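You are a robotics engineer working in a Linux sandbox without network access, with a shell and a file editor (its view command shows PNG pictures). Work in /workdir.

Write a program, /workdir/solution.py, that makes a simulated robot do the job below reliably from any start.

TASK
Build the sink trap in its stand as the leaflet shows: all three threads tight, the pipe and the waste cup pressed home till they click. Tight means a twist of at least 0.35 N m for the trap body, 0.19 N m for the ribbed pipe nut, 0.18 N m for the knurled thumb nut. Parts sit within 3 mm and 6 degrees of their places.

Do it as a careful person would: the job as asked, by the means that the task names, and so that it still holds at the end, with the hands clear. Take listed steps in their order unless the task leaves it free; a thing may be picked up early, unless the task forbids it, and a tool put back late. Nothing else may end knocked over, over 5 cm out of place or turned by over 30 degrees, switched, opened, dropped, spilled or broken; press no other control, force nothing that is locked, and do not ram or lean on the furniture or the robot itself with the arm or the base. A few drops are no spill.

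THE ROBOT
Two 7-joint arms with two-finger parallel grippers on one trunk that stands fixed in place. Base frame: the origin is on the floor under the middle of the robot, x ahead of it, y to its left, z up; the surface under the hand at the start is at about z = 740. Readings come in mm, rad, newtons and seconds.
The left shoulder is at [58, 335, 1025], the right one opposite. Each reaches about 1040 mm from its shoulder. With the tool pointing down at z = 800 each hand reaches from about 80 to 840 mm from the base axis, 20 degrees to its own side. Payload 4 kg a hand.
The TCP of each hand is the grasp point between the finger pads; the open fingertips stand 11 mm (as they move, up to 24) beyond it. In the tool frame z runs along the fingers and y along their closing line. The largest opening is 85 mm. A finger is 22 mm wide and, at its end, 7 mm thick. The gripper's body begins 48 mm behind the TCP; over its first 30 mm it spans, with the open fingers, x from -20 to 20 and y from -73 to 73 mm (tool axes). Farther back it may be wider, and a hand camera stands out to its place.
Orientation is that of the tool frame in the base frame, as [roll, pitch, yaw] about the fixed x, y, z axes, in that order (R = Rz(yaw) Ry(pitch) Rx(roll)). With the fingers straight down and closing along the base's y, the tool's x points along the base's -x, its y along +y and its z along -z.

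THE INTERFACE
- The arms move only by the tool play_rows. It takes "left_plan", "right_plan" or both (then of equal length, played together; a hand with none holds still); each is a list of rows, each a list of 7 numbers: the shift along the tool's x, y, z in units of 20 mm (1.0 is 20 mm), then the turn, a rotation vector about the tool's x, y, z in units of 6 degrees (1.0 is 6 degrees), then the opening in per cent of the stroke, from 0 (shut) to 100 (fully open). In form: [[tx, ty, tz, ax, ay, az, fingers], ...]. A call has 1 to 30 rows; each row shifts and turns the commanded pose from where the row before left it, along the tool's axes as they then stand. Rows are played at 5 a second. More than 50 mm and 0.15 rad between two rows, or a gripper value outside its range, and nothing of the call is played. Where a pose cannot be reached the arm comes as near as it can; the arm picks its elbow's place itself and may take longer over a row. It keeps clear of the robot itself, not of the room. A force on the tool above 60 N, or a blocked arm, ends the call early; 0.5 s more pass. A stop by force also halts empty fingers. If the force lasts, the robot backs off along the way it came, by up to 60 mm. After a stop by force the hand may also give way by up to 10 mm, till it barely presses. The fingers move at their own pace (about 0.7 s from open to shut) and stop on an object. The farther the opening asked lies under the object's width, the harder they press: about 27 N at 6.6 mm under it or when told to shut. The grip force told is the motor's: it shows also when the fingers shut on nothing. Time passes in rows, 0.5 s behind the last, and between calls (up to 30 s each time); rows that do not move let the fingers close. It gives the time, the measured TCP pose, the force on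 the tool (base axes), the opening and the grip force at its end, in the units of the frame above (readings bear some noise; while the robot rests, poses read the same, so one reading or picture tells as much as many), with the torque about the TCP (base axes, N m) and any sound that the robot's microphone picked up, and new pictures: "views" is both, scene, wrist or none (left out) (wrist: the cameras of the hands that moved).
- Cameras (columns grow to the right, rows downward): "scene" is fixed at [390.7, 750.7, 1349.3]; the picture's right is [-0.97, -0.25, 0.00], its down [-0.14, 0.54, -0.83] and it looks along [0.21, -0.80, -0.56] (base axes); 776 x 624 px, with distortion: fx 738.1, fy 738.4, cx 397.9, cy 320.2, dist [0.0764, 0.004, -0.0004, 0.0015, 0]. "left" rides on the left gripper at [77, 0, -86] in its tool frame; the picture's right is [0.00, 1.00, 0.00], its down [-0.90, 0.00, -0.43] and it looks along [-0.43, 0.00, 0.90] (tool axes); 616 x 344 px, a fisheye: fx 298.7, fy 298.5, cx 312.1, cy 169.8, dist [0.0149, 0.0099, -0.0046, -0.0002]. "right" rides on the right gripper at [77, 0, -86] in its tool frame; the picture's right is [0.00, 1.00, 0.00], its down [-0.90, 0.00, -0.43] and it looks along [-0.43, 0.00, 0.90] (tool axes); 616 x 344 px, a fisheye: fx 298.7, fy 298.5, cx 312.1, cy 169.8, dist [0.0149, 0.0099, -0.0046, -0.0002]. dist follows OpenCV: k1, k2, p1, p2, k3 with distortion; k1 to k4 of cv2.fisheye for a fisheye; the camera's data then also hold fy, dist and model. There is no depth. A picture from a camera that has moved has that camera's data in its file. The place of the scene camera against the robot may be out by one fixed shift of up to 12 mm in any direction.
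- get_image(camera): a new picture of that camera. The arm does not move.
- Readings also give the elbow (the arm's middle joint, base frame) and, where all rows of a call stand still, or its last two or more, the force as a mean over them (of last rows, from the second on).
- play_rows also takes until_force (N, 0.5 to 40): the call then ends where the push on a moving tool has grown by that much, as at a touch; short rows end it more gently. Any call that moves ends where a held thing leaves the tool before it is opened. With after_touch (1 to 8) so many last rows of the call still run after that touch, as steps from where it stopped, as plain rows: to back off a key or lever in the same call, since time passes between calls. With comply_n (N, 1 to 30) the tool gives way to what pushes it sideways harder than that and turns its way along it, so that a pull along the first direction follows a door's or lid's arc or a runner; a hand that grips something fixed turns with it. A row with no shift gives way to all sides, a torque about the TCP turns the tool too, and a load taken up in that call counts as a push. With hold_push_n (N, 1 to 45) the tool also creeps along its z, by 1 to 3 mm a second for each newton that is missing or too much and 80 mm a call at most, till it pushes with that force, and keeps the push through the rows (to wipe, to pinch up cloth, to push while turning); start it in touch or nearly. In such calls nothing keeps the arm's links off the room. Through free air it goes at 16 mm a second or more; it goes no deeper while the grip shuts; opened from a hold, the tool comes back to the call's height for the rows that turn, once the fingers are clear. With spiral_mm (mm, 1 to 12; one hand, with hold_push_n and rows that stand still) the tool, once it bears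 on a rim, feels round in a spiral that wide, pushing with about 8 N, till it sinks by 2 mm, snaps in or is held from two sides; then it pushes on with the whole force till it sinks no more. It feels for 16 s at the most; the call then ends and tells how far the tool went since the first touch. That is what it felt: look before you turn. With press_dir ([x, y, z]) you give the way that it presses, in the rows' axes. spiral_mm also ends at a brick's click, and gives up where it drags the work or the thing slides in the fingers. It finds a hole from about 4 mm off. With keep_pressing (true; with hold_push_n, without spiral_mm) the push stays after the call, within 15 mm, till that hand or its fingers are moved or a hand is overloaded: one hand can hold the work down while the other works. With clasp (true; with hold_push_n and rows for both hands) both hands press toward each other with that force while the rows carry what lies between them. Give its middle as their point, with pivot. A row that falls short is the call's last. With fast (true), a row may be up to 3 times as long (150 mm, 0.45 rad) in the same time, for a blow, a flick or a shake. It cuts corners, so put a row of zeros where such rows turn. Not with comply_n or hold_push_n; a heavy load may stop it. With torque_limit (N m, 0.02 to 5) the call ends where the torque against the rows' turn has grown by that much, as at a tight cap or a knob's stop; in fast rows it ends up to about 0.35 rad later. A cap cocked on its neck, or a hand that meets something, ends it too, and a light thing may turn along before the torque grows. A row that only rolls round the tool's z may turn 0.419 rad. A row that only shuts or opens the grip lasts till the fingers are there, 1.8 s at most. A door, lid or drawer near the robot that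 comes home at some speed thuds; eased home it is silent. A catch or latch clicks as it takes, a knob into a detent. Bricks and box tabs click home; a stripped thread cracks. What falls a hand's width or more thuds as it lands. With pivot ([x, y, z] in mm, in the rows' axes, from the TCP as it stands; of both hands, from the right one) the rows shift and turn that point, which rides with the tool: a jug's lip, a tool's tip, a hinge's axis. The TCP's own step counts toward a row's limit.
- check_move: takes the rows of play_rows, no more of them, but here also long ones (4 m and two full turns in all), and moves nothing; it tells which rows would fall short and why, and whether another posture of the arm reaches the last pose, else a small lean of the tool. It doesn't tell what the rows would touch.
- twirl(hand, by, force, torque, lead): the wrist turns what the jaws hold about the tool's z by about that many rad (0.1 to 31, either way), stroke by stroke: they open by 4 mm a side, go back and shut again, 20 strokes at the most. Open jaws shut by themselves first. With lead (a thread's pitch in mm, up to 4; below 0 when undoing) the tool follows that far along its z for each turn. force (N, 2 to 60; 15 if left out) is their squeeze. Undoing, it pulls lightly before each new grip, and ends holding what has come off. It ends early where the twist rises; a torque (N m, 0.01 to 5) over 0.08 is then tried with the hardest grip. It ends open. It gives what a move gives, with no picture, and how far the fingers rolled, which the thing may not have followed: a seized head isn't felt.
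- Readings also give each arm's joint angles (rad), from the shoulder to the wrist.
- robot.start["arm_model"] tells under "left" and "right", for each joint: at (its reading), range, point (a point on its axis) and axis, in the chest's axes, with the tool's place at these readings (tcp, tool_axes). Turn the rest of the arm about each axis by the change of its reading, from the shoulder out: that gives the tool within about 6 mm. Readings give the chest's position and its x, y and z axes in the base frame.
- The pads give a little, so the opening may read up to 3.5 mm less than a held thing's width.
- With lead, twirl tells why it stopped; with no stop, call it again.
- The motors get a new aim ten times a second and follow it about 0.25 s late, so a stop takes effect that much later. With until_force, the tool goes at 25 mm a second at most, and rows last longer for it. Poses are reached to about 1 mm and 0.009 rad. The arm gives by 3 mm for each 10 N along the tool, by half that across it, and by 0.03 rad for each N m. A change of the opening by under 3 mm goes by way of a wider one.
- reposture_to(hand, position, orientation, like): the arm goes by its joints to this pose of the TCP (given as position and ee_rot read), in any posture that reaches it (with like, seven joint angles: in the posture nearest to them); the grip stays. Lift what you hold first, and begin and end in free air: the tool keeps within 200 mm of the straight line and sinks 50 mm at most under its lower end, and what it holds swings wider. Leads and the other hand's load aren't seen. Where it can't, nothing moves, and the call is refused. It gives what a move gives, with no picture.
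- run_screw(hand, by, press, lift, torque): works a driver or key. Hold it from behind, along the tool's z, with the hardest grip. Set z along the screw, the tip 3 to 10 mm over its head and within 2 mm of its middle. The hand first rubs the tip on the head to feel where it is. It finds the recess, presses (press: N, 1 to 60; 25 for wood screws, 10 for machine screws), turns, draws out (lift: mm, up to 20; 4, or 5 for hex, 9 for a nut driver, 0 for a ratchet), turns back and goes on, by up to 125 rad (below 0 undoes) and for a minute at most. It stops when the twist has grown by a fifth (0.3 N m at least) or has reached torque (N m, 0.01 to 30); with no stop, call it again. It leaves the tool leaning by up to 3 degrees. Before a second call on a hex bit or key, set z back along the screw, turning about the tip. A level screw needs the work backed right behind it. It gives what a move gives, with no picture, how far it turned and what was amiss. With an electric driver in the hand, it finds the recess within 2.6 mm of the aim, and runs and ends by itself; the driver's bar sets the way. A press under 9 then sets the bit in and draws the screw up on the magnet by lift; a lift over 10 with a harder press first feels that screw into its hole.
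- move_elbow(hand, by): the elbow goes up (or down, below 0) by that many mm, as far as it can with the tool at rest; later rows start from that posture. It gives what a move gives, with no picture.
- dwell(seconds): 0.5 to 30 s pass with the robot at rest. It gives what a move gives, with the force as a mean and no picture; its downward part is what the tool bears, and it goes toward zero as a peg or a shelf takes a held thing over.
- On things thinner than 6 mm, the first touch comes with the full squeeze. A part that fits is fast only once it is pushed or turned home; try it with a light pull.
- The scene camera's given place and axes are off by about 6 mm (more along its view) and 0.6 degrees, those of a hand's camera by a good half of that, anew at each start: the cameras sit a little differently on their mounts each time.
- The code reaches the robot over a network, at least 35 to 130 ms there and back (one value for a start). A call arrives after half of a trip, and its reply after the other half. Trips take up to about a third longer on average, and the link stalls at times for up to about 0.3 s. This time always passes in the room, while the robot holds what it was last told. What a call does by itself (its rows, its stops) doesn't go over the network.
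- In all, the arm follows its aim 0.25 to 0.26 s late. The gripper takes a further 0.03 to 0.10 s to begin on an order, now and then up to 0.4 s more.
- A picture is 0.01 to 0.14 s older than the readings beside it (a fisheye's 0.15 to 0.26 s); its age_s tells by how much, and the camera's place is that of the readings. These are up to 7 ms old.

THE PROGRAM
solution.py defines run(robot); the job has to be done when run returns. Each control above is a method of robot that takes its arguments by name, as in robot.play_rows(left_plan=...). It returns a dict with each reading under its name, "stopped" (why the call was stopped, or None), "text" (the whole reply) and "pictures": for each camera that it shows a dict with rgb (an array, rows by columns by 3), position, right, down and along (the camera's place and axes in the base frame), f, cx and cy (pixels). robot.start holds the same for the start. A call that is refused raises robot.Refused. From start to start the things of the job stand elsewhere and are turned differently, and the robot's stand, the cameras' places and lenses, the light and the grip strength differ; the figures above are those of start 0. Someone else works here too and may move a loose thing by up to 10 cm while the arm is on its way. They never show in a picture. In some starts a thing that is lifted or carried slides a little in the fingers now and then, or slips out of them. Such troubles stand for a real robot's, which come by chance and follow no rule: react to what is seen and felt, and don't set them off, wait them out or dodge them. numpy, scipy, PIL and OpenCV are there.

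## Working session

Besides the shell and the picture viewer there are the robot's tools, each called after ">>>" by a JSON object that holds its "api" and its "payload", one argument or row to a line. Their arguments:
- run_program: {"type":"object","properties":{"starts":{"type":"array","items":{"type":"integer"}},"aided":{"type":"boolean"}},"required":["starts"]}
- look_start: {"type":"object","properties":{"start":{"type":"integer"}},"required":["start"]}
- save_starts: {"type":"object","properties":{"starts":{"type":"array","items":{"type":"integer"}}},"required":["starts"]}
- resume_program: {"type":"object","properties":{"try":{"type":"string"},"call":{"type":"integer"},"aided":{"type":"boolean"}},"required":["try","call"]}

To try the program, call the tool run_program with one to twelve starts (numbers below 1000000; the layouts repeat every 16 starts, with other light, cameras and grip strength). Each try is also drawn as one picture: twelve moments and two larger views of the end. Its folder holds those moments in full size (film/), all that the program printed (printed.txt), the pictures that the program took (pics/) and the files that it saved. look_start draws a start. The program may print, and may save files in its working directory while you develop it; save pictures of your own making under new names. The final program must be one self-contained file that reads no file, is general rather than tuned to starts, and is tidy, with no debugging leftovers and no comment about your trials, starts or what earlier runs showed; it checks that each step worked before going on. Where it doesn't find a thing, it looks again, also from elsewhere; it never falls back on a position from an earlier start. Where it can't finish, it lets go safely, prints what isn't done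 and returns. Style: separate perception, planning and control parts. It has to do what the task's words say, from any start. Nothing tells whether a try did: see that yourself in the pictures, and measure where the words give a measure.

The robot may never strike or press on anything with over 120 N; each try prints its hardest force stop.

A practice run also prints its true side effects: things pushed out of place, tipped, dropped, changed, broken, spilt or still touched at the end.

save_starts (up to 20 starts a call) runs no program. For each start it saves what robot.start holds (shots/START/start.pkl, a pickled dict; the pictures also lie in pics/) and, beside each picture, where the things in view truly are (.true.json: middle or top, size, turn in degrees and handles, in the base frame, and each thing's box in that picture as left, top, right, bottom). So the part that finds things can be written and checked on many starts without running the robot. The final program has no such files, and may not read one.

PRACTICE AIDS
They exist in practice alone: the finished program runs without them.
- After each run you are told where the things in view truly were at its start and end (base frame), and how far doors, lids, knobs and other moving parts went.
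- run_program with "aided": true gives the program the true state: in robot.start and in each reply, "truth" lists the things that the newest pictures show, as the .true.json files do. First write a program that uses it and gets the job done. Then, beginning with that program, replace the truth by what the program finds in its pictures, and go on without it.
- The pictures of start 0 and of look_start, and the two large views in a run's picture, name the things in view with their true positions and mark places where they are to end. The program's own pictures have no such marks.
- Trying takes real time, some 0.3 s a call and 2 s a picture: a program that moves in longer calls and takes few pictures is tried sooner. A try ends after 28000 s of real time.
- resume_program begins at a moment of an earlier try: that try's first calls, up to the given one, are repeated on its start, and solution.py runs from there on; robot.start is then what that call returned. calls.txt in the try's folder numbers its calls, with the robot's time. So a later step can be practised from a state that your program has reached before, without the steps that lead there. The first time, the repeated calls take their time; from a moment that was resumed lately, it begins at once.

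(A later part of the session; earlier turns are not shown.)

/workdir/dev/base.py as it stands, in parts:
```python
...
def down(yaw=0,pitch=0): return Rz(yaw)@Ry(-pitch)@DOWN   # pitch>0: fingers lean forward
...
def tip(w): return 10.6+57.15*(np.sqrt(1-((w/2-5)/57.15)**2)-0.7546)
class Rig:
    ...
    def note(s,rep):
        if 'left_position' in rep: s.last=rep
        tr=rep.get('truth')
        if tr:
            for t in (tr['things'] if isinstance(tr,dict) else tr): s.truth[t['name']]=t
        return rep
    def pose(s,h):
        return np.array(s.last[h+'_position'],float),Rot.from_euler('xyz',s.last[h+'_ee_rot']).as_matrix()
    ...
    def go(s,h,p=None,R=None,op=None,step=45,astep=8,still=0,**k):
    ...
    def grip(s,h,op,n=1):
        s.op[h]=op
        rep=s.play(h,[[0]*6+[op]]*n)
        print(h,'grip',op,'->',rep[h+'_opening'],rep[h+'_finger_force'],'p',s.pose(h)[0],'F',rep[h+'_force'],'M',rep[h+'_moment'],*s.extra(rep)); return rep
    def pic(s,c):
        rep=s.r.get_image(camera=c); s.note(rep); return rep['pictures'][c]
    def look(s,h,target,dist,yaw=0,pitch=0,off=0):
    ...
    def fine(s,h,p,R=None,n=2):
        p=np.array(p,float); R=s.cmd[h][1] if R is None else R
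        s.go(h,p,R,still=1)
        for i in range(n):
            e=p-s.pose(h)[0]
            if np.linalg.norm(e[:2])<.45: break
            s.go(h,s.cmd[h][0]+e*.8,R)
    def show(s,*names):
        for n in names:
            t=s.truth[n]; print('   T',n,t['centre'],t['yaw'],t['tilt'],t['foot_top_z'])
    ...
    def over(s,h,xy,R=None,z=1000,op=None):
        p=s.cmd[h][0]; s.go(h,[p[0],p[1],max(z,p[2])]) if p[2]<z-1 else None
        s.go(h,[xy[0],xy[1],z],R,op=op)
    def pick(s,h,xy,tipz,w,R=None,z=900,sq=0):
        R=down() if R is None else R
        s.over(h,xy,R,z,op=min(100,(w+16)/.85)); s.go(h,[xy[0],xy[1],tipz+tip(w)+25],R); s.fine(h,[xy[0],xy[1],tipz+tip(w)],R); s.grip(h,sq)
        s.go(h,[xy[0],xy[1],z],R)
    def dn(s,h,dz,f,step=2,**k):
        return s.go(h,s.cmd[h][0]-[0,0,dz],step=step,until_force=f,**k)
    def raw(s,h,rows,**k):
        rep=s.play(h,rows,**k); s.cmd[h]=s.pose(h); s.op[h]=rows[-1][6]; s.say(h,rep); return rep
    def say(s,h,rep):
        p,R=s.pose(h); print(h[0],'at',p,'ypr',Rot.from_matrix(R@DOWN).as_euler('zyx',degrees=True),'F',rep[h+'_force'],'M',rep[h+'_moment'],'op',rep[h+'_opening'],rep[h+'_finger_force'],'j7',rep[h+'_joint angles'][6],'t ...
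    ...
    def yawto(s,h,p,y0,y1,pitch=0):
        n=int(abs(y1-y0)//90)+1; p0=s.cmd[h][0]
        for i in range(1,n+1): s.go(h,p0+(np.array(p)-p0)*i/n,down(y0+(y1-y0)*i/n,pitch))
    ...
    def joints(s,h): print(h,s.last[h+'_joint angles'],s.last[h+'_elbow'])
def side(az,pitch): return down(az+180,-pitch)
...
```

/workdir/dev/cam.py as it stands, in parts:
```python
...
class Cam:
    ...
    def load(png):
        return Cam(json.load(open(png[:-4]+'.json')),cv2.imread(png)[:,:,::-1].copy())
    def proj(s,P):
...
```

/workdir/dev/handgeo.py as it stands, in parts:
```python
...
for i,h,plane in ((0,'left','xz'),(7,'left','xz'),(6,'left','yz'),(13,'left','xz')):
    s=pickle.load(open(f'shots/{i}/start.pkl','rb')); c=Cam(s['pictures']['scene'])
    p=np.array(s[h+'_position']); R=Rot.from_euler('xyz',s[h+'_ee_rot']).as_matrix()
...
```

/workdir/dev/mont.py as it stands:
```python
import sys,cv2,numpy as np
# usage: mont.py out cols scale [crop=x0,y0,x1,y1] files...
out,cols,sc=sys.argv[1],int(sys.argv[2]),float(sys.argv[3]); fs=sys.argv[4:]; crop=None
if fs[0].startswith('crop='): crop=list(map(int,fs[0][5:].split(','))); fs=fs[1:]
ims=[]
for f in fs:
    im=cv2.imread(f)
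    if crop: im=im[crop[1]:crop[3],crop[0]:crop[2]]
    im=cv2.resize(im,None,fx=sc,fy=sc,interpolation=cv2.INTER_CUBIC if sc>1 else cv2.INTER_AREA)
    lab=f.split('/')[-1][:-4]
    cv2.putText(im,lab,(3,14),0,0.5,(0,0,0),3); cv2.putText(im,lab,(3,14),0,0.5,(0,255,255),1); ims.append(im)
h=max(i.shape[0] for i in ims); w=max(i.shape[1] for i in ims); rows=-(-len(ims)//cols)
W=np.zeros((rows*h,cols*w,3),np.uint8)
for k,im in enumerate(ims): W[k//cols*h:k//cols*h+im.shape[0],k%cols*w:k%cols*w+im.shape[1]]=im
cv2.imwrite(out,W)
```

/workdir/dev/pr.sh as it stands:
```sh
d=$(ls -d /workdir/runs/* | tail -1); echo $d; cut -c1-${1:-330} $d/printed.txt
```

>>> {"api": "resume_program", "payload": {
  "try": "005_start11",
  "call": 43,
  "aided": true
}}

```text
start 11: the program ran to its end; ended at 110 s after 47 calls; force stops 0; side effects: trap stand is still touched; trap bowl is still touched; trap seal is still touched; picture: runs/011_start11/film.png
truly, at the start (base frame, mm): trap stand middle [526.0, 17.0, 769.0], turned -110.0 degrees; trap bowl middle [570.0, 227.0, 778.0], turned -16.0 degrees; bowl seal middle [655.0, 170.0, 756.0], turned -90.0 degrees; pipe seal middle [695.0, -140.0, 757.0], turned -90.0 degrees; sink gasket middle [600.0, -260.0, 756.0], turned -90.0 degrees; steel waste flange middle [461.0, -322.0, 754.0], turned -160.0 degrees; trap body middle [623.0, 380.0, 781.0], turned -116.0 degrees; inlet pipe middle [705.0, 92.0, 786.0], turned -176.0 degrees; ribbed pipe nut middle [763.0, -271.0, 756.0], turned -30.0 degrees; waste cup middle [606.0, -356.0, 771.0], turned -157.0 degrees; knurled thumb nut middle [659.0, -203.0, 762.0], turned 100.0 degrees; green drying board middle [605.0, 10.0, 747.0], turned -90.0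 degrees
truly, at the end (base frame, mm): trap stand middle [531.0, 16.0, 769.0], turned -111.0 degrees; trap bowl middle [528.0, 17.0, 801.0], turned 24.0 degrees; bowl seal middle [522.0, 19.0, 847.0], turned 0.0 degrees; pipe seal middle [695.0, -140.0, 757.0], turned -90.0 degrees; sink gasket middle [600.0, -260.0, 756.0], turned -90.0 degrees; trap body middle [681.0, 514.0, 766.0], turned 46.0 degrees; inlet pipe middle [705.0, 92.0, 786.0], turned -175.0 degrees; ribbed pipe nut middle [763.0, -271.0, 756.0], turned -30.0 degrees; knurled thumb nut middle [659.0, -203.0, 762.0], turned 101.0 degrees; green drying board middle [605.0, 10.0, 747.0], turned -90.0 degrees; sink trap leaflet middle [884.0, 26.0, 873.0], turned -92.0 degrees
  0.48] rot [ 0.3   0.29 -0.24] F [0.2, 0.3, -0.3] M [-0.02, 0.02, 0.01] op 84.9 0.2 t 90.6 the right upper arm leant on something, up to 37 N hardest press of base, trunk or arm so far: 74 N stops so far: 2
r at [522.    9.9 807.2] err [-0.01 -0.99  0.54] rot [ 0.25  0.21 -0.27] F [-0.6, 0.1, 0.1] M [-0.02, 0.05, 0.0] op 84.9 0.0 t 92.0 heard: thud hardest press of base, trunk or arm so far: 74 N stops so far: 2 stopped in row 2 (left hand): the held thing left the tool
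r at [521.8  11.2 805.9] err [-0.21  0.51 -0.87] rot [-0.12  0.14  0.26] F [-0.2, -0.3, 0.8] M [0.0, 0.0, -0.03] op 84.9 0.2 t 92.7 hardest press of base, trunk or arm so far: 74 N stops so far: 2
right grip 0 -> 64.2 41.1 p [517.8  13.4 810.1] F [-5.8, 1.8, 6.0] M [0.09, 0.19, 0.09] hardest press of base, trunk or arm so far: 74 N stops so far: 2
right [-0.257, 1.223, -1.016, 2.189, -0.229, -0.703, 1.33] [439.0, -439.5, 1172.0]
   T bowl seal [626.0, 386.0, 926.0] -21.0 8 [920.0, 932.0]
   T trap bowl [527.0, 18.0, 801.0] 24.0 8 [764.0, 838.0]
   T trap stand [530.0, 16.0, 769.0] -111.0 0 [747.0, 791.0]
l at [628.8 382.9 941.4] err [ 0.4 -3.9  1.4] rot [ 0.    0.   -0.11] F [-0.1, -0.1, 0.1] M [0.02, -0.02, 0.0] op 51.5 41.1 t 99.1 hardest press of base, trunk or arm so far: 74 N stops so far: 2
l at [526.7  18.  939.8] err [ 0.2  0.7 -0.2] rot [ 0.26 -0.29  0.  ] F [2.4, 4.7, 0.2] M [0.04, -0.03, -0.04] op 51.5 41.3 t 101.6 hardest press of base, trunk or arm so far: 74 N stops so far: 2
l at [527.   17.6 884.4] err [0.5 0.3 0.4] rot [-0.17 -0.02 -0.11] F [2.6, 2.3, 2.6] M [-0.16, 0.16, -0.05] op 51.5 40.6 t 102.8 hardest press of base, trunk or arm so far: 74 N stops so far: 2
l at [526.8  17.7 884.4] err [0.7  0.64 0.72] rot [-0.17 -0.02 -0.11] F [1.0, 3.2, 2.7] M [-0.13, 0.16, -0.05] op 51.5 40.9 t 103.5 hardest press of base, trunk or arm so far: 74 N stops so far: 2
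l at [526.6  17.3 884.3] err [0.74 0.56 0.94] rot [-0.29 -0.01 -0.11] F [1.5, 3.1, 3.7] M [-0.16, 0.22, -0.07] op 51.5 40.9 t 104.3 hardest press of base, trunk or arm so far: 74 N stops so far: 2
   T trap body [681.0, 514.0, 766.0] 46.0 90 [727.0, 804.0]
l at [525.4  16.8 857.8] err [-0.46  0.06 -0.56] rot [-0.4  0.   0. ] F [1.1, 2.0, 1.2] M [-0.23, 0.15, 0.01] op 51.5 40.5 t 109.9 hardest press of base, trunk or arm so far: 74 N stops so far: 2
   T trap body [681.0, 514.0, 766.0] 46.0 90 [727.0, 804.0]
   T trap bowl [528.0, 17.0, 801.0] 24.0 9 [764.0, 838.0]
   T bowl seal [522.0, 19.0, 847.0] 0.0 7 [841.0, 854.0]
```

```bash
cd /workdir; sh dev/pr.sh 200 | head -12; d=$(ls -d runs/* | tail -1); tail -1 $d/calls.txt; python3 dev/mont.py w/b.png 3 1 crop=0,0,616,400 $(ls $d/pics/*.png | grep -v 000_| tail -n 8 | grep -v scene )
```

```text
/workdir/runs/011_start11
left grip 0 -> 26.4 41.2 p [654.9 169.8 773.4] F [-0.7, -0.3, 0.4] M [-0.01, 0.03, 0.03]
   T bowl seal [652.0, 170.0, 881.0] -90.0 0 [879.0, 884.0]
   T bowl seal [527.0, 17.0, 835.0] -90.0 0 [833.0, 838.0]
l at [525.7  17.4 839.6] ypr [-0.09  0.11  0.09] F [-1.3, 2.2, 2.6] M [0.02, 0.05, -0.06] op 56.8 1.2 j7 2.147 t 67.5
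   T bowl seal [528.0, 20.0, 831.0] -84.0 5 [826.0, 836.0]
left grip 80 -> 68.1 0.0 p [526.7  17.4 838.8] F [0.5, -0.9, 1.4] M [-0.01, -0.03, 0.0]
   T bowl seal [529.0, 31.0, 891.0] -84.0 3 [887.0, 895.0]
   T trap bowl [526.0, 18.0, 798.0] 22.0 0 [767.0, 829.0]
left grip 0 -> 77.2 31.3 p [628.6 389.5 797. ] F [-2.2, 1.9, 8.8] M [-0.15, -0.1, -0.05]
right [0.037, 0.335, -0.379, 1.698, 0.134, 1.131, 0.506] [195.7, -330.9, 1421.6]
r at [468.6 -95.4 944.7] err [ -7.41 -40.59  20.99] rot [-21.17  12.36   0.46] F [0.3, 5.0, -0.5] M [-0.21, -0.09, -0.2] op 84.9 0.1 t 88.2 the right upper arm leant on something, up to 81 N hardest p
90 110.0 s get_image
```

View /workdir/w/b.png

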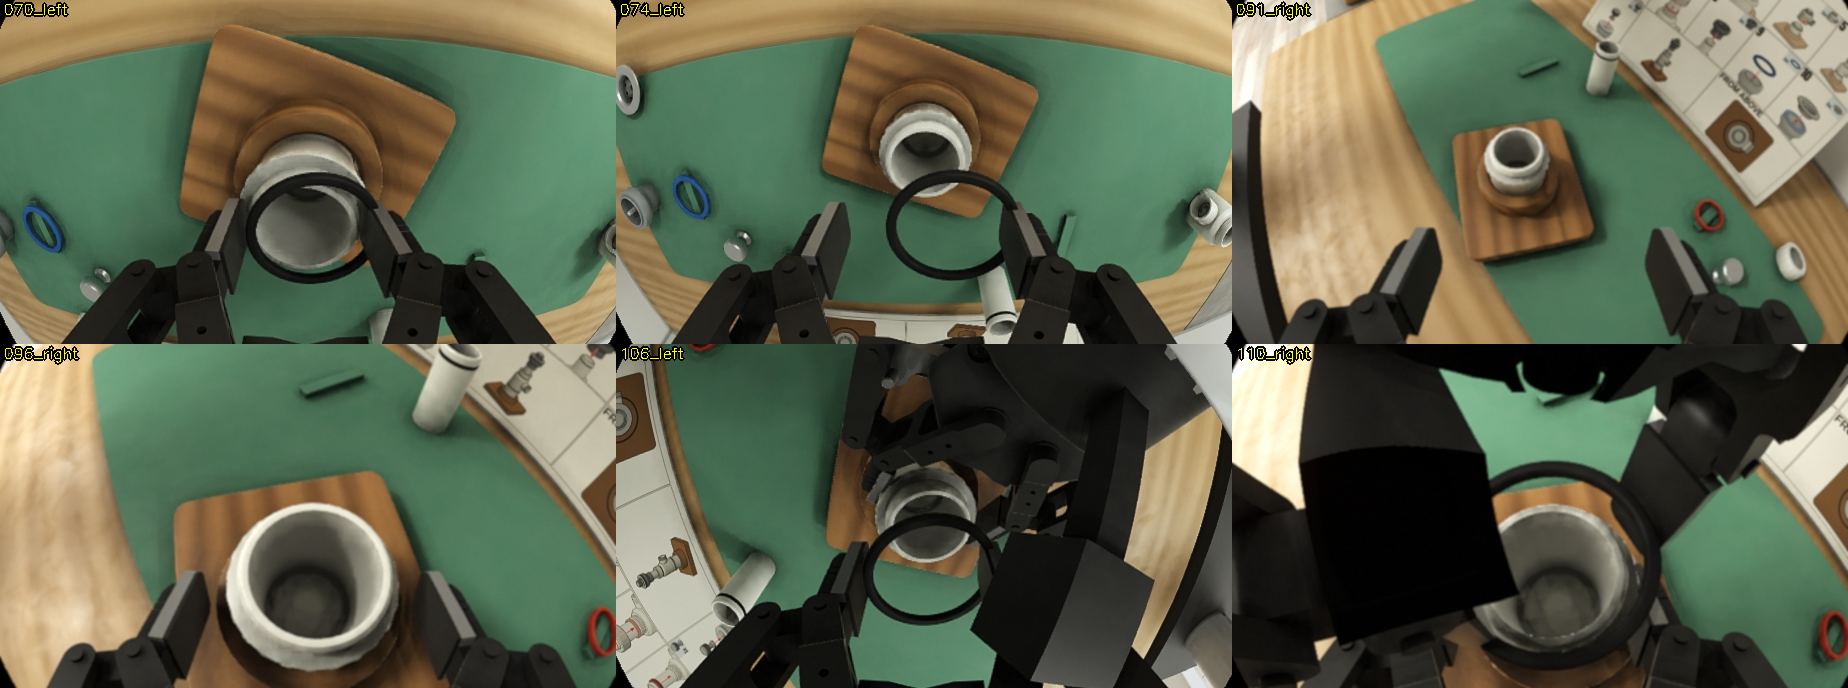

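```bash
cd /workdir; sed -n 12,19p runs/011_start11/printed.txt | cut -c1-420; ls runs/011_start11/film; cat > dev/room.py <<'E'
import sys,pickle,json; sys.path.insert(0,'dev')
from cam import *
outs=[]
for i in (3,11,13,15):
    s=pickle.load(open(f'shots/{i}/start.pkl','rb'))
    X,Y=np.meshgrid(np.arange(1150,100,-2.5),np.arange(900,-900,-2.5),indexing='ij'); P=np.stack([X,Y,0*X+740],-1)
    c=Cam(s['pictures']['scene']); uv=c.proj(P).astype(np.float32); im=cv2.remap(c.rgb[:,:,::-1],uv[...,0],uv[...,1],cv2.INTER_LINEAR)
    for n in ('left','right'):
        c=Cam(s['pictures'][n]); uv=c.proj(P).astype(np.float32); b=cv2.remap(c.rgb[:,:,::-1],uv[...,0],uv[...,1],cv2.INTER_LINEAR)
        m=(im.sum(2)==0); im[m]=b[m]
    for x in range(200,1101,100): cv2.line(im,(0,int((1150-x)/2.5)),(15,int((1150-x)/2.5)),(0,0,255)); cv2.putText(im,str(x),(16,int((1150-x)/2.5)+4),0,.4,(0,0,255))
    for y in range(-800,801,100): cv2.line(im,(int((900-y)/2.5),0),(int((900-y)/2.5),500 if y%200==0 else 10),(0,0,255)); cv2.putText(im,str(y),(int((900-y)/2.5),20),0,.4,(0,0,255))
    outs.append(im)
cv2.imwrite('w/a.png',np.vstack([np.hstack(outs[:2]),np.hstack(outs[2:])]))
E
python3 dev/room.py
```

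```text
right [-0.75, 0.789, -1.288, 2.37, -0.379, -0.3, 1.281] [268.8, -540.5, 1328.7]
r at [470.3 -94.4 943.3] err [ -5.71 -39.59 119.59] rot [-21.46  10.75   0.28] F [0.2, 0.0, -0.7] M [-0.01, 0.02, 0.04] op 84.9 0.0 t 89.1 the right upper arm leant on something, up to 54 N hardest press of base, trunk or arm so far: 74 N stops so far: 2 stopped in row 2 (right hand): the arm was blocked (upper arm on something outside)
right [-0.735, 0.805, -1.283, 2.384, -0.354, -0.351, 1.285] [272.0, -538.6, 1319.2]
r at [504.8 -15.4 813.8] err [ 0.74 -0.65  0.48] rot [ 0.3   0.29 -0.24] F [0.2, 0.3, -0.3] M [-0.02, 0.02, 0.01] op 84.9 0.2 t 90.6 the right upper arm leant on something, up to 37 N hardest press of base, trunk or arm so far: 74 N stops so far: 2
r at [522.    9.9 807.2] err [-0.01 -0.99  0.54] rot [ 0.25  0.21 -0.27] F [-0.6, 0.1, 0.1] M [-0.02, 0.05, 0.0] op 84.9 0.0 t 92.0 heard: thud hardest press of base, trunk or arm so far: 74 N stops so far: 2 stopped in row 2 (left hand): the held thing left the tool
r at [521.8  11.2 805.9] err [-0.21  0.51 -0.87] rot [-0.12  0.14  0.26] F [-0.2, -0.3, 0.8] M [0.0, 0.0, -0.03] op 84.9 0.2 t 92.7 hardest press of base, trunk or arm so far: 74 N stops so far: 2
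right grip 0 -> 64.2 41.1 p [517.8  13.4 810.1] F [-5.8, 1.8, 6.0] M [0.09, 0.19, 0.09] hardest press of base, trunk or arm so far: 74 N stops so far: 2
right [-0.257, 1.223, -1.016, 2.189, -0.229, -0.703, 1.33] [439.0, -439.5, 1172.0]
00_51s.png
01_53s.png
02_64s.png
03_70s.png
04_75s.png
05_81s.png
06_92s.png
07_98s.png
08_98s.png
09_104s.png
10_110s.png
11_110s.png
```

View /workdir/w/a.png

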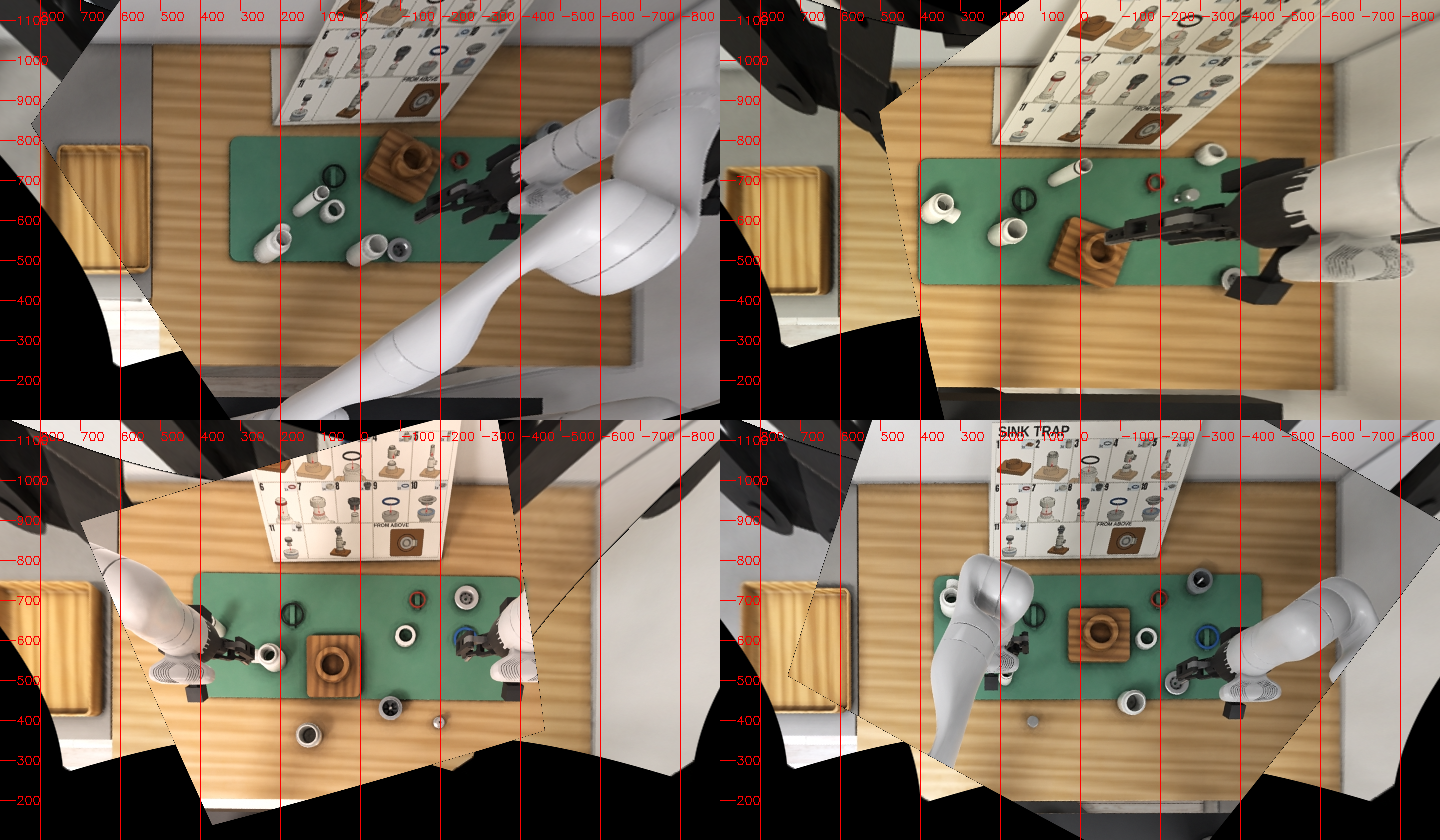

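View /workdir/runs/011_start11/film.png

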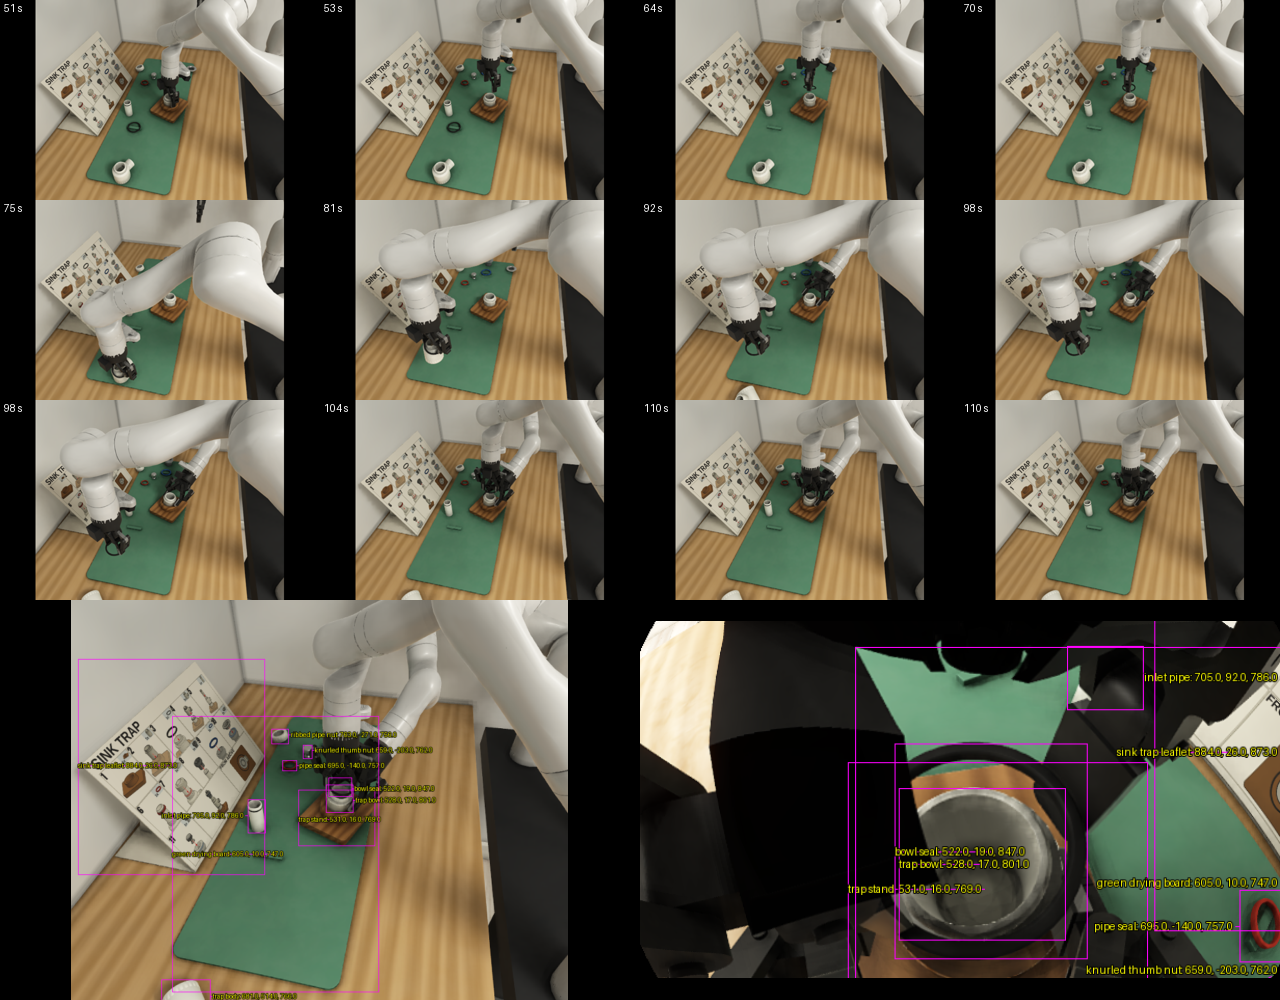

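```bash
cd /workdir
cat > dev/e10.py <<'E'
def run(robot):
    g=Rig(robot)
    h='left'; g.pic('scene'); g.op[h]=0
    S=np.array([526.6,17.3])
    g.fine(h,[S[0],S[1],829+24+2]); g.show('bowl seal')
    g.grip(h,80); g.pic(h); g.show('bowl seal')
    g.go(h,[S[0],S[1],900]); g.pic(h); g.show('bowl seal','trap bowl')
    t=g.truth['trap body']; b=g.c('trap body'); a=np.radians(t['yaw']); b=b[:2]-10.5*np.array([np.cos(a),np.sin(a)])
    R=down(t['yaw']+180)
    g.pick(h,b,747+30,56,R,z=940)
    R=down(180);g.over(h,S,R,z=940); g.fine(h,[S[0],S[1],829+50+5]); g.show('trap body')
    g.dn(h,25,4,step=1); g.show('trap body','trap bowl','bowl seal')
    g.grip(h,90); g.go(h,[S[0],S[1],980]); g.pic(h); g.show('trap body','trap bowl','bowl seal')
    az=-55
    g.go(h,[450,150,980],down(az+180),op=100); g.joints(h)
    R=side(az,82); d=R[:,2]; P=np.array([S[0],S[1],809.])
    g.go(h,P-d*90+[0,0,100],R); g.joints(h)
    g.go(h,P-d*90,R); g.joints(h); g.pic(h); g.go(h,P-d*40); g.fine(h,P-d*6); g.grip(h,0); g.pic(h); g.joints(h); g.pic('scene'); g.show('trap body','trap bowl','trap stand')
E
cat dev/base.py dev/e10.py > solution.py
```

```text
(no output)
```

>>> {"api": "resume_program", "payload": {
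  "try": "010_start11",
  "call": 56,
  "aided": true
}}

```text
start 11: the program ran to its end; ended at 105 s after 34 calls; force stops 0; side effects: trap bowl is still touched; picture: runs/012_start11/film.png
truly, at the start (base frame, mm): trap stand middle [526.0, 17.0, 769.0], turned -110.0 degrees; trap bowl middle [570.0, 227.0, 778.0], turned -16.0 degrees; bowl seal middle [655.0, 170.0, 756.0], turned -90.0 degrees; pipe seal middle [695.0, -140.0, 757.0], turned -90.0 degrees; sink gasket middle [600.0, -260.0, 756.0], turned -90.0 degrees; steel waste flange middle [461.0, -322.0, 754.0], turned -160.0 degrees; trap body middle [623.0, 380.0, 781.0], turned -116.0 degrees; inlet pipe middle [705.0, 92.0, 786.0], turned -176.0 degrees; ribbed pipe nut middle [763.0, -271.0, 756.0], turned -30.0 degrees; waste cup middle [606.0, -356.0, 771.0], turned -157.0 degrees; knurled thumb nut middle [659.0, -203.0, 762.0], turned 100.0 degrees; green drying board middle [605.0, 10.0, 747.0], turned -90.0 degrees
truly, at the end (base frame, mm): trap stand middle [526.0, 17.0, 769.0], turned -110.0 degrees; trap bowl middle [527.0, 17.0, 798.0], turned 24.0 degrees; bowl seal middle [527.0, 17.0, 819.0], turned -88.0 degrees; pipe seal middle [695.0, -140.0, 757.0], turned -90.0 degrees; sink gasket middle [600.0, -260.0, 756.0], turned -90.0 degrees; steel waste flange middle [461.0, -322.0, 754.0], turned -160.0 degrees; trap body middle [537.0, 17.0, 862.0], turned 0.0 degrees; inlet pipe middle [705.0, 92.0, 786.0], turned -176.0 degrees; ribbed pipe nut middle [763.0, -271.0, 756.0], turned -30.0 degrees; waste cup middle [606.0, -356.0, 771.0], turned -157.0 degrees; knurled thumb nut middle [659.0, -203.0, 762.0], turned 100.0 degrees; green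 drying board middle [605.0, 10.0, 747.0], turned -90.0 degrees; sink trap leaflet middle [884.0, 26.0, 873.0], turned -92.0 degrees
   T bowl seal [526.0, 18.0, 839.0] -90.0 0 [836.0, 841.0]
left grip 80 -> 67.7 0.1 p [526.   17.6 855.3] F [-0.3, -0.6, -0.6] M [0.02, 0.0, -0.01]
   T bowl seal [527.0, 19.0, 826.0] -88.0 14 [815.0, 836.0]
   T bowl seal [527.0, 17.0, 819.0] -89.0 0 [817.0, 821.0]
   T trap bowl [527.0, 17.0, 798.0] 24.0 0 [767.0, 829.0]
left grip 0 -> 56.9 40.4 p [627.6 389.7 796.7] F [-0.2, -0.7, -0.3] M [-0.03, 0.02, -0.01]
   T trap body [538.0, 17.0, 868.0] 0.0 0 [834.0, 903.0]
l at [526.2  17.1 877. ] err [-1.44  0.12 17.28] rot [ 0.02 -0.    0.  ] F [-0.9, -0.1, 0.2] M [0.02, 0.01, 0.0] op 56.9 40.7 t 90.7 stopped in row 11 (left hand): FORCE
   T trap body [537.0, 17.0, 861.0] 0.0 0 [827.0, 896.0]
   T trap bowl [527.0, 17.0, 798.0] 24.0 0 [767.0, 829.0]
   T bowl seal [527.0, 17.0, 819.0] -88.0 0 [817.0, 822.0]
left grip 90 -> 77.3 0.1 p [526.5  17.  877. ] F [0.7, -0.1, -0.6] M [0.03, 0.04, 0.01]
   T trap body [537.0, 17.0, 861.0] 0.0 0 [827.0, 895.0]
   T trap bowl [527.0, 17.0, 798.0] 24.0 0 [767.0, 829.0]
   T bowl seal [527.0, 17.0, 819.0] -88.0 0 [817.0, 821.0]
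left [0.269, 0.36, -0.218, 1.646, 0.084, 1.141, 0.449] [201.4, 294.7, 1417.6]
left [-0.873, 1.731, -1.326, 2.487, 0.094, -0.689, 1.71] [324.4, 655.7, 961.8]
left [-0.984, 2.011, -1.11, 2.363, 0.319, -0.543, 1.843] [264.5, 655.2, 853.1]
left grip 0 -> 57.7 40.9 p [523.4  22.1 809.9] F [0.1, -0.6, 0.5] M [0.01, -0.06, -0.02]
left [-0.721, 2.032, -1.222, 2.196, 0.309, -0.613, 1.794] [339.6, 587.3, 841.6]
   T trap body [537.0, 17.0, 862.0] 0.0 0 [827.0, 896.0]
   T trap bowl [527.0, 17.0, 798.0] 24.0 0 [767.0, 829.0]
   T trap stand [526.0, 17.0, 769.0] -110.0 0 [747.0, 791.0]
```

```bash
cd /workdir; d=$(ls -d runs/* | tail -1); tail -1 $d/calls.txt; python3 dev/mont.py w/b.png 3 1 crop=0,0,616,400 $(ls $d/pics/*.png | grep -v 000_| tail -n 6 )
```

```text
90 105.0 s get_image
```

View /workdir/w/b.png

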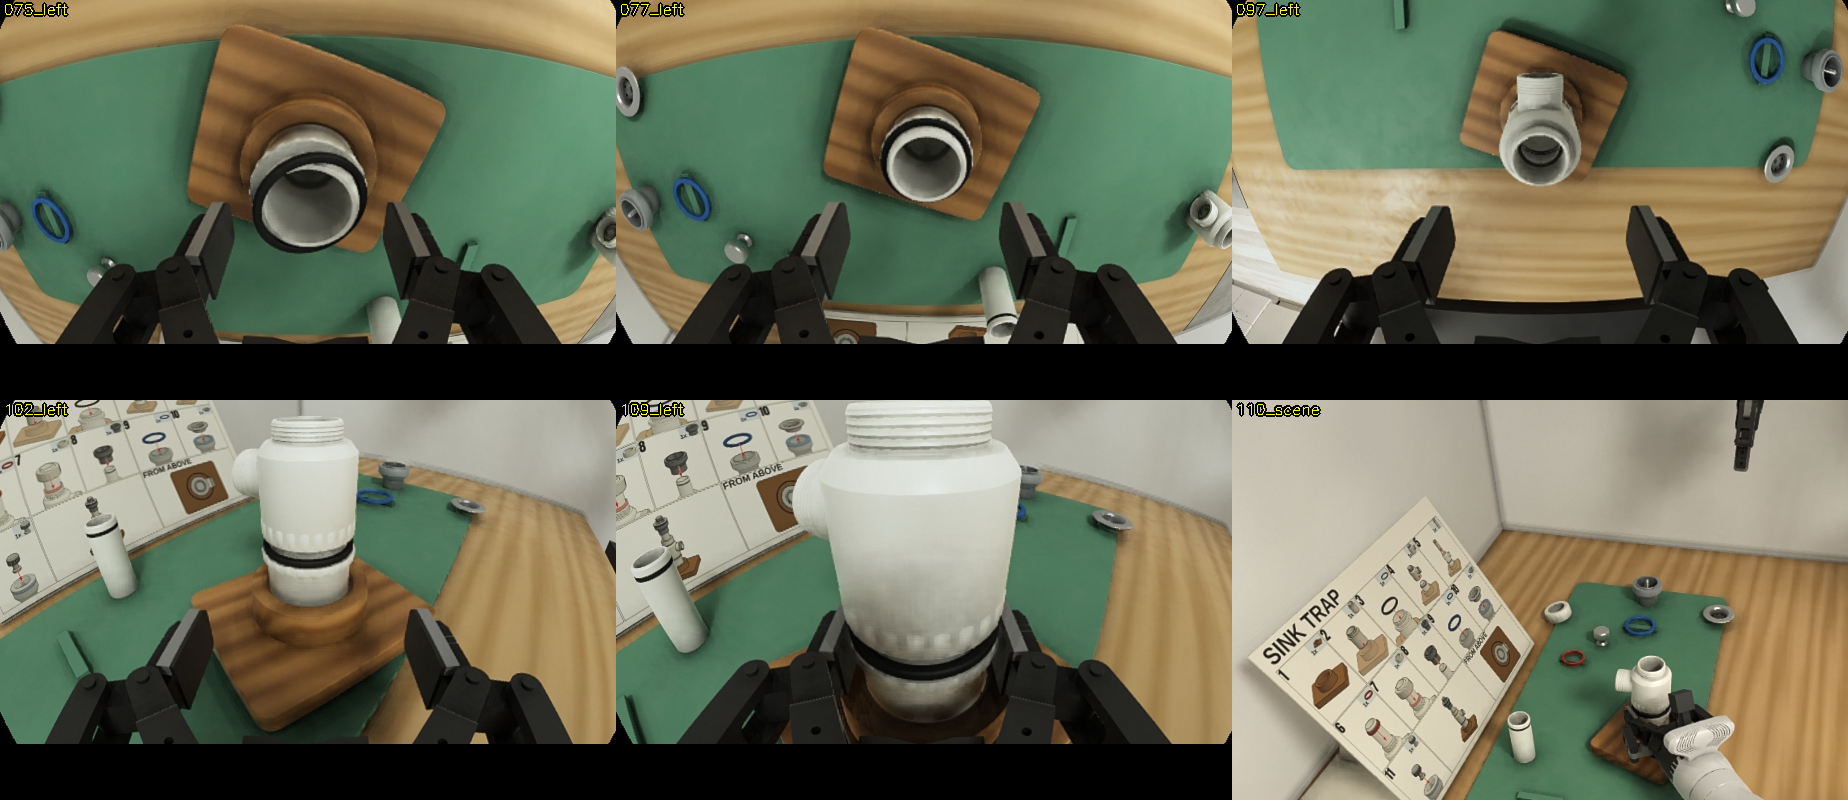

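```bash
cd /workdir; cat > dev/e11.py <<'E'
def run(robot):
    g=Rig(robot)
    g.op['left']=0
    rep=g.note(robot.move_elbow(hand='left',by=300)); g.say('left',rep); g.joints('left')
    h='right'; S=np.array([526.6,17.3])
    g.over(h,S,down(0),z=980,op=65); g.go(h,[S[0],S[1],930]); g.fine(h,[S[0],S[1],884+tip(39)]); g.grip(h,0); g.show('trap body','trap bowl')
    for k in range(3):
        for i in range(4):
            rep=g.raw(h,[[0,0,0,0,0,2,0]]*6+[[0]*7]*2,hold_push_n=4,torque_limit=.45); g.show('trap body','trap bowl')
            if rep['stopped']: break
        if rep['stopped']: break
        g.grip(h,62); p=g.pose(h)[0]; g.yawto(h,p,-288,0); g.grip(h,0)
    g.raw(h,[[0]*7]*3); g.say('left',g.last); g.pic('left'); g.show('bowl seal')
E
cat dev/base.py dev/e11.py > solution.py
```

```text
(no output)
```

>>> {"api": "resume_program", "payload": {
  "try": "012_start11",
  "call": 90,
  "aided": true
}}

```text
start 11: the program ran to its end; ended at 189 s after 39 calls; force stops 0; side effects: trap bowl is still touched; trap body is still touched; picture: runs/013_start11/film.png
truly, at the start (base frame, mm): trap stand middle [526.0, 17.0, 769.0], turned -110.0 degrees; trap bowl middle [570.0, 227.0, 778.0], turned -16.0 degrees; bowl seal middle [655.0, 170.0, 756.0], turned -90.0 degrees; pipe seal middle [695.0, -140.0, 757.0], turned -90.0 degrees; sink gasket middle [600.0, -260.0, 756.0], turned -90.0 degrees; steel waste flange middle [461.0, -322.0, 754.0], turned -160.0 degrees; trap body middle [623.0, 380.0, 781.0], turned -116.0 degrees; inlet pipe middle [705.0, 92.0, 786.0], turned -176.0 degrees; ribbed pipe nut middle [763.0, -271.0, 756.0], turned -30.0 degrees; waste cup middle [606.0, -356.0, 771.0], turned -157.0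 degrees; knurled thumb nut middle [659.0, -203.0, 762.0], turned 100.0 degrees; green drying board middle [605.0, 10.0, 747.0], turned -90.0 degrees
truly, at the end (base frame, mm): trap stand middle [526.0, 17.0, 769.0], turned -110.0 degrees; trap bowl middle [527.0, 18.0, 798.0], turned 24.0 degrees; bowl seal middle [527.0, 18.0, 819.0], turned -88.0 degrees; pipe seal middle [695.0, -140.0, 757.0], turned -90.0 degrees; sink gasket middle [600.0, -260.0, 756.0], turned -90.0 degrees; steel waste flange middle [461.0, -322.0, 754.0], turned -160.0 degrees; trap body middle [519.0, 12.0, 857.0], turned -144.0 degrees; inlet pipe middle [705.0, 92.0, 786.0], turned -176.0 degrees; ribbed pipe nut middle [763.0, -271.0, 756.0], turned -30.0 degrees; waste cup middle [606.0, -356.0, 771.0], turned -157.0 degrees; knurled thumb nut middle [659.0, -203.0, 762.0], turned 100.0 degrees; green drying board middle [605.0, 10.0, 747.0], turned -90.0 degrees; sink trap leaflet middle [884.0, 26.0, 873.0], turned -92.0 degrees
, 0.25, 0.03] op 38.5 40.7 j7 1.035 t 143.9
   T trap body [537.0, 17.0, 859.0] 0.0 0 [825.0, 893.0]
   T trap bowl [527.0, 17.0, 798.0] 24.0 0 [767.0, 829.0]
r at [526.9  17.4 904. ] ypr [-143.62   -0.44    0.28] F [-0.6, -1.1, 3.8] M [0.02, 0.1, 0.06] op 38.5 40.8 j7 -0.068 t 146.8
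   T trap body [530.0, 8.0, 859.0] -72.0 0 [825.0, 893.0]
   T trap bowl [527.0, 17.0, 798.0] 24.0 0 [767.0, 829.0]
r at [527.1  17.2 903.6] ypr [144.36  -0.27  -0.31] F [-0.3, -1.2, 3.2] M [-0.15, 0.04, 0.05] op 38.5 40.5 j7 -1.176 t 149.6
   T trap body [519.0, 11.0, 859.0] -144.0 0 [825.0, 893.0]
   T trap bowl [527.0, 17.0, 798.0] 24.0 0 [767.0, 829.0]
r at [526.7  17.  903.1] ypr [72.17  0.02  0.01] F [-0.2, -0.1, 3.0] M [0.02, 0.11, 0.04] op 38.0 41.2 j7 -2.283 t 152.4
   T trap body [519.0, 23.0, 858.0] 144.0 0 [824.0, 892.0]
   T trap bowl [527.0, 17.0, 798.0] 24.0 0 [767.0, 829.0]
right grip 62 -> 52.6 0.1 p [526.5  17.  900.9] F [-0.5, -1.0, 0.2] M [0.01, -0.02, 0.02]
right grip 0 -> 38.1 40.9 p [528.   17.5 903. ] F [-0.4, -1.0, 7.2] M [-0.01, 0.05, 0.01]
r at [526.9  16.7 902.9] ypr [-71.71  -0.14  -0.13] F [-0.1, -1.6, 4.2] M [-0.16, 0.22, 0.05] op 38.1 40.9 j7 1.035 t 166.8
   T trap body [530.0, 27.0, 858.0] 74.0 0 [824.0, 892.0]
   T trap bowl [527.0, 17.0, 798.0] 24.0 0 [767.0, 829.0]
r at [526.6  16.9 902.4] ypr [-143.79   -0.24    0.15] F [-0.8, -1.8, 3.1] M [0.1, 0.2, -0.02] op 38.1 41.1 j7 -0.07 t 169.7
   T trap body [537.0, 18.0, 857.0] 2.0 0 [823.0, 892.0]
   T trap bowl [527.0, 18.0, 798.0] 24.0 0 [767.0, 829.0]
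r at [526.8  17.4 902.1] ypr [144.19  -0.04  -0.14] F [-0.2, -1.2, 2.5] M [-0.1, 0.04, 0.01] op 38.1 40.5 j7 -1.176 t 172.5
   T trap body [531.0, 7.0, 857.0] -70.0 0 [823.0, 891.0]
   T trap bowl [527.0, 17.0, 798.0] 24.0 0 [767.0, 829.0]
r at [527.3  17.7 901.4] ypr [72.4   0.02  0.25] F [-0.5, -0.8, 4.2] M [-0.09, 0.21, 0.07] op 38.1 40.8 j7 -2.276 t 175.3
   T trap body [519.0, 11.0, 857.0] -142.0 0 [823.0, 891.0]
   T trap bowl [527.0, 17.0, 798.0] 24.0 0 [767.0, 829.0]
right grip 62 -> 53.2 0.0 p [527.1  17.  898.9] F [0.8, -0.2, 0.3] M [0.02, 0.02, 0.01]
right grip 0 -> 38.4 41.2 p [527.7  18.  901.3] F [-2.5, -1.1, 9.1] M [0.04, 0.08, 0.05]
r at [527.7  17.9 901.3] ypr [-0.09 -0.34 -0.09] F [-1.3, -1.3, 9.1] M [-0.19, 0.04, -0.08] op 38.4 40.9 j7 2.142 t 188.5
l at [523.4  22.6 809.6] ypr [ 95.56 -34.64 -80.39] F [1.1, 1.5, 0.0] M [0.07, 0.1, 0.02] op 57.6 40.8 j7 0.384 t 188.5
   T bowl seal [527.0, 18.0, 819.0] -88.0 0 [817.0, 822.0]
```

```bash
cd /workdir; sh dev/pr.sh 200 | grep -v ' T ' | head -9; tail -1 runs/013_start11/calls.txt; cat > dev/e12.py <<'E'
def run(robot):
    g=Rig(robot)
    g.op['left']=0; g.op['right']=0
    h='right'; S=np.array([526.6,17.3])
    for k in range(3):
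        for i in range(12):
            rep=g.raw(h,[[0,0,0,0,0,1,0]]*4+[[0]*7]*2,hold_push_n=4,torque_limit=.45); t=g.truth['trap body']; print('   ',t['yaw'],t['foot_top_z'],g.truth['trap bowl']['yaw'],rep['left_moment'][2])
            if rep['stopped'] or abs(rep['right_moment'][2])>.45: break
        else:
            g.grip(h,62); p=g.pose(h)[0]; g.yawto(h,p,-288,0); g.grip(h,0); continue
        break
    g.raw(h,[[0]*7]*3); g.say('left',g.last); g.pic('left'); g.show('bowl seal')
E
cat dev/base.py dev/e12.py > solution.py
```

```text
/workdir/runs/013_start11
l at [523.2  21.8 809.8] ypr [ 95.57 -34.51 -80.26] F [0.1, -0.9, -0.5] M [0.05, 0.01, 0.0] op 57.6 40.3 j7 0.382 t 108.9
left [0.042, 1.292, -0.175, 2.217, 0.808, -1.55, 0.382] [468.0, 315.1, 1143.0]
right grip 0 -> 38.8 40.1 p [526.7  17.7 907.4] F [0.3, -0.7, 2.4] M [0.01, -0.04, -0.03]
r at [526.8  17.9 906.9] ypr [-72.    -0.12  -0.08] F [0.9, 0.5, 2.5] M [0.0, -0.01, 0.05] op 38.8 40.3 j7 1.026 t 120.6
r at [527.1  17.5 906.3] ypr [-144.19   -0.21   -0.1 ] F [1.2, -0.2, 3.3] M [-0.02, -0.05, 0.03] op 38.8 39.6 j7 -0.084 t 123.4
r at [527.3  17.  905.8] ypr [144.02   0.12  -0.17] F [0.3, -0.6, 4.1] M [-0.22, 0.07, 0.04] op 38.8 40.1 j7 -1.185 t 126.2
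r at [526.9  17.  905.5] ypr [71.71  0.23 -0.04] F [-0.8, 0.3, 3.8] M [-0.03, 0.06, 0.08] op 38.8 40.3 j7 -2.295 t 129.0
right grip 62 -> 52.8 0.1 p [526.9  16.8 905.4] F [0.9, 0.0, -0.9] M [-0.03, 0.02, 0.03]
129 188.6 s get_image
```

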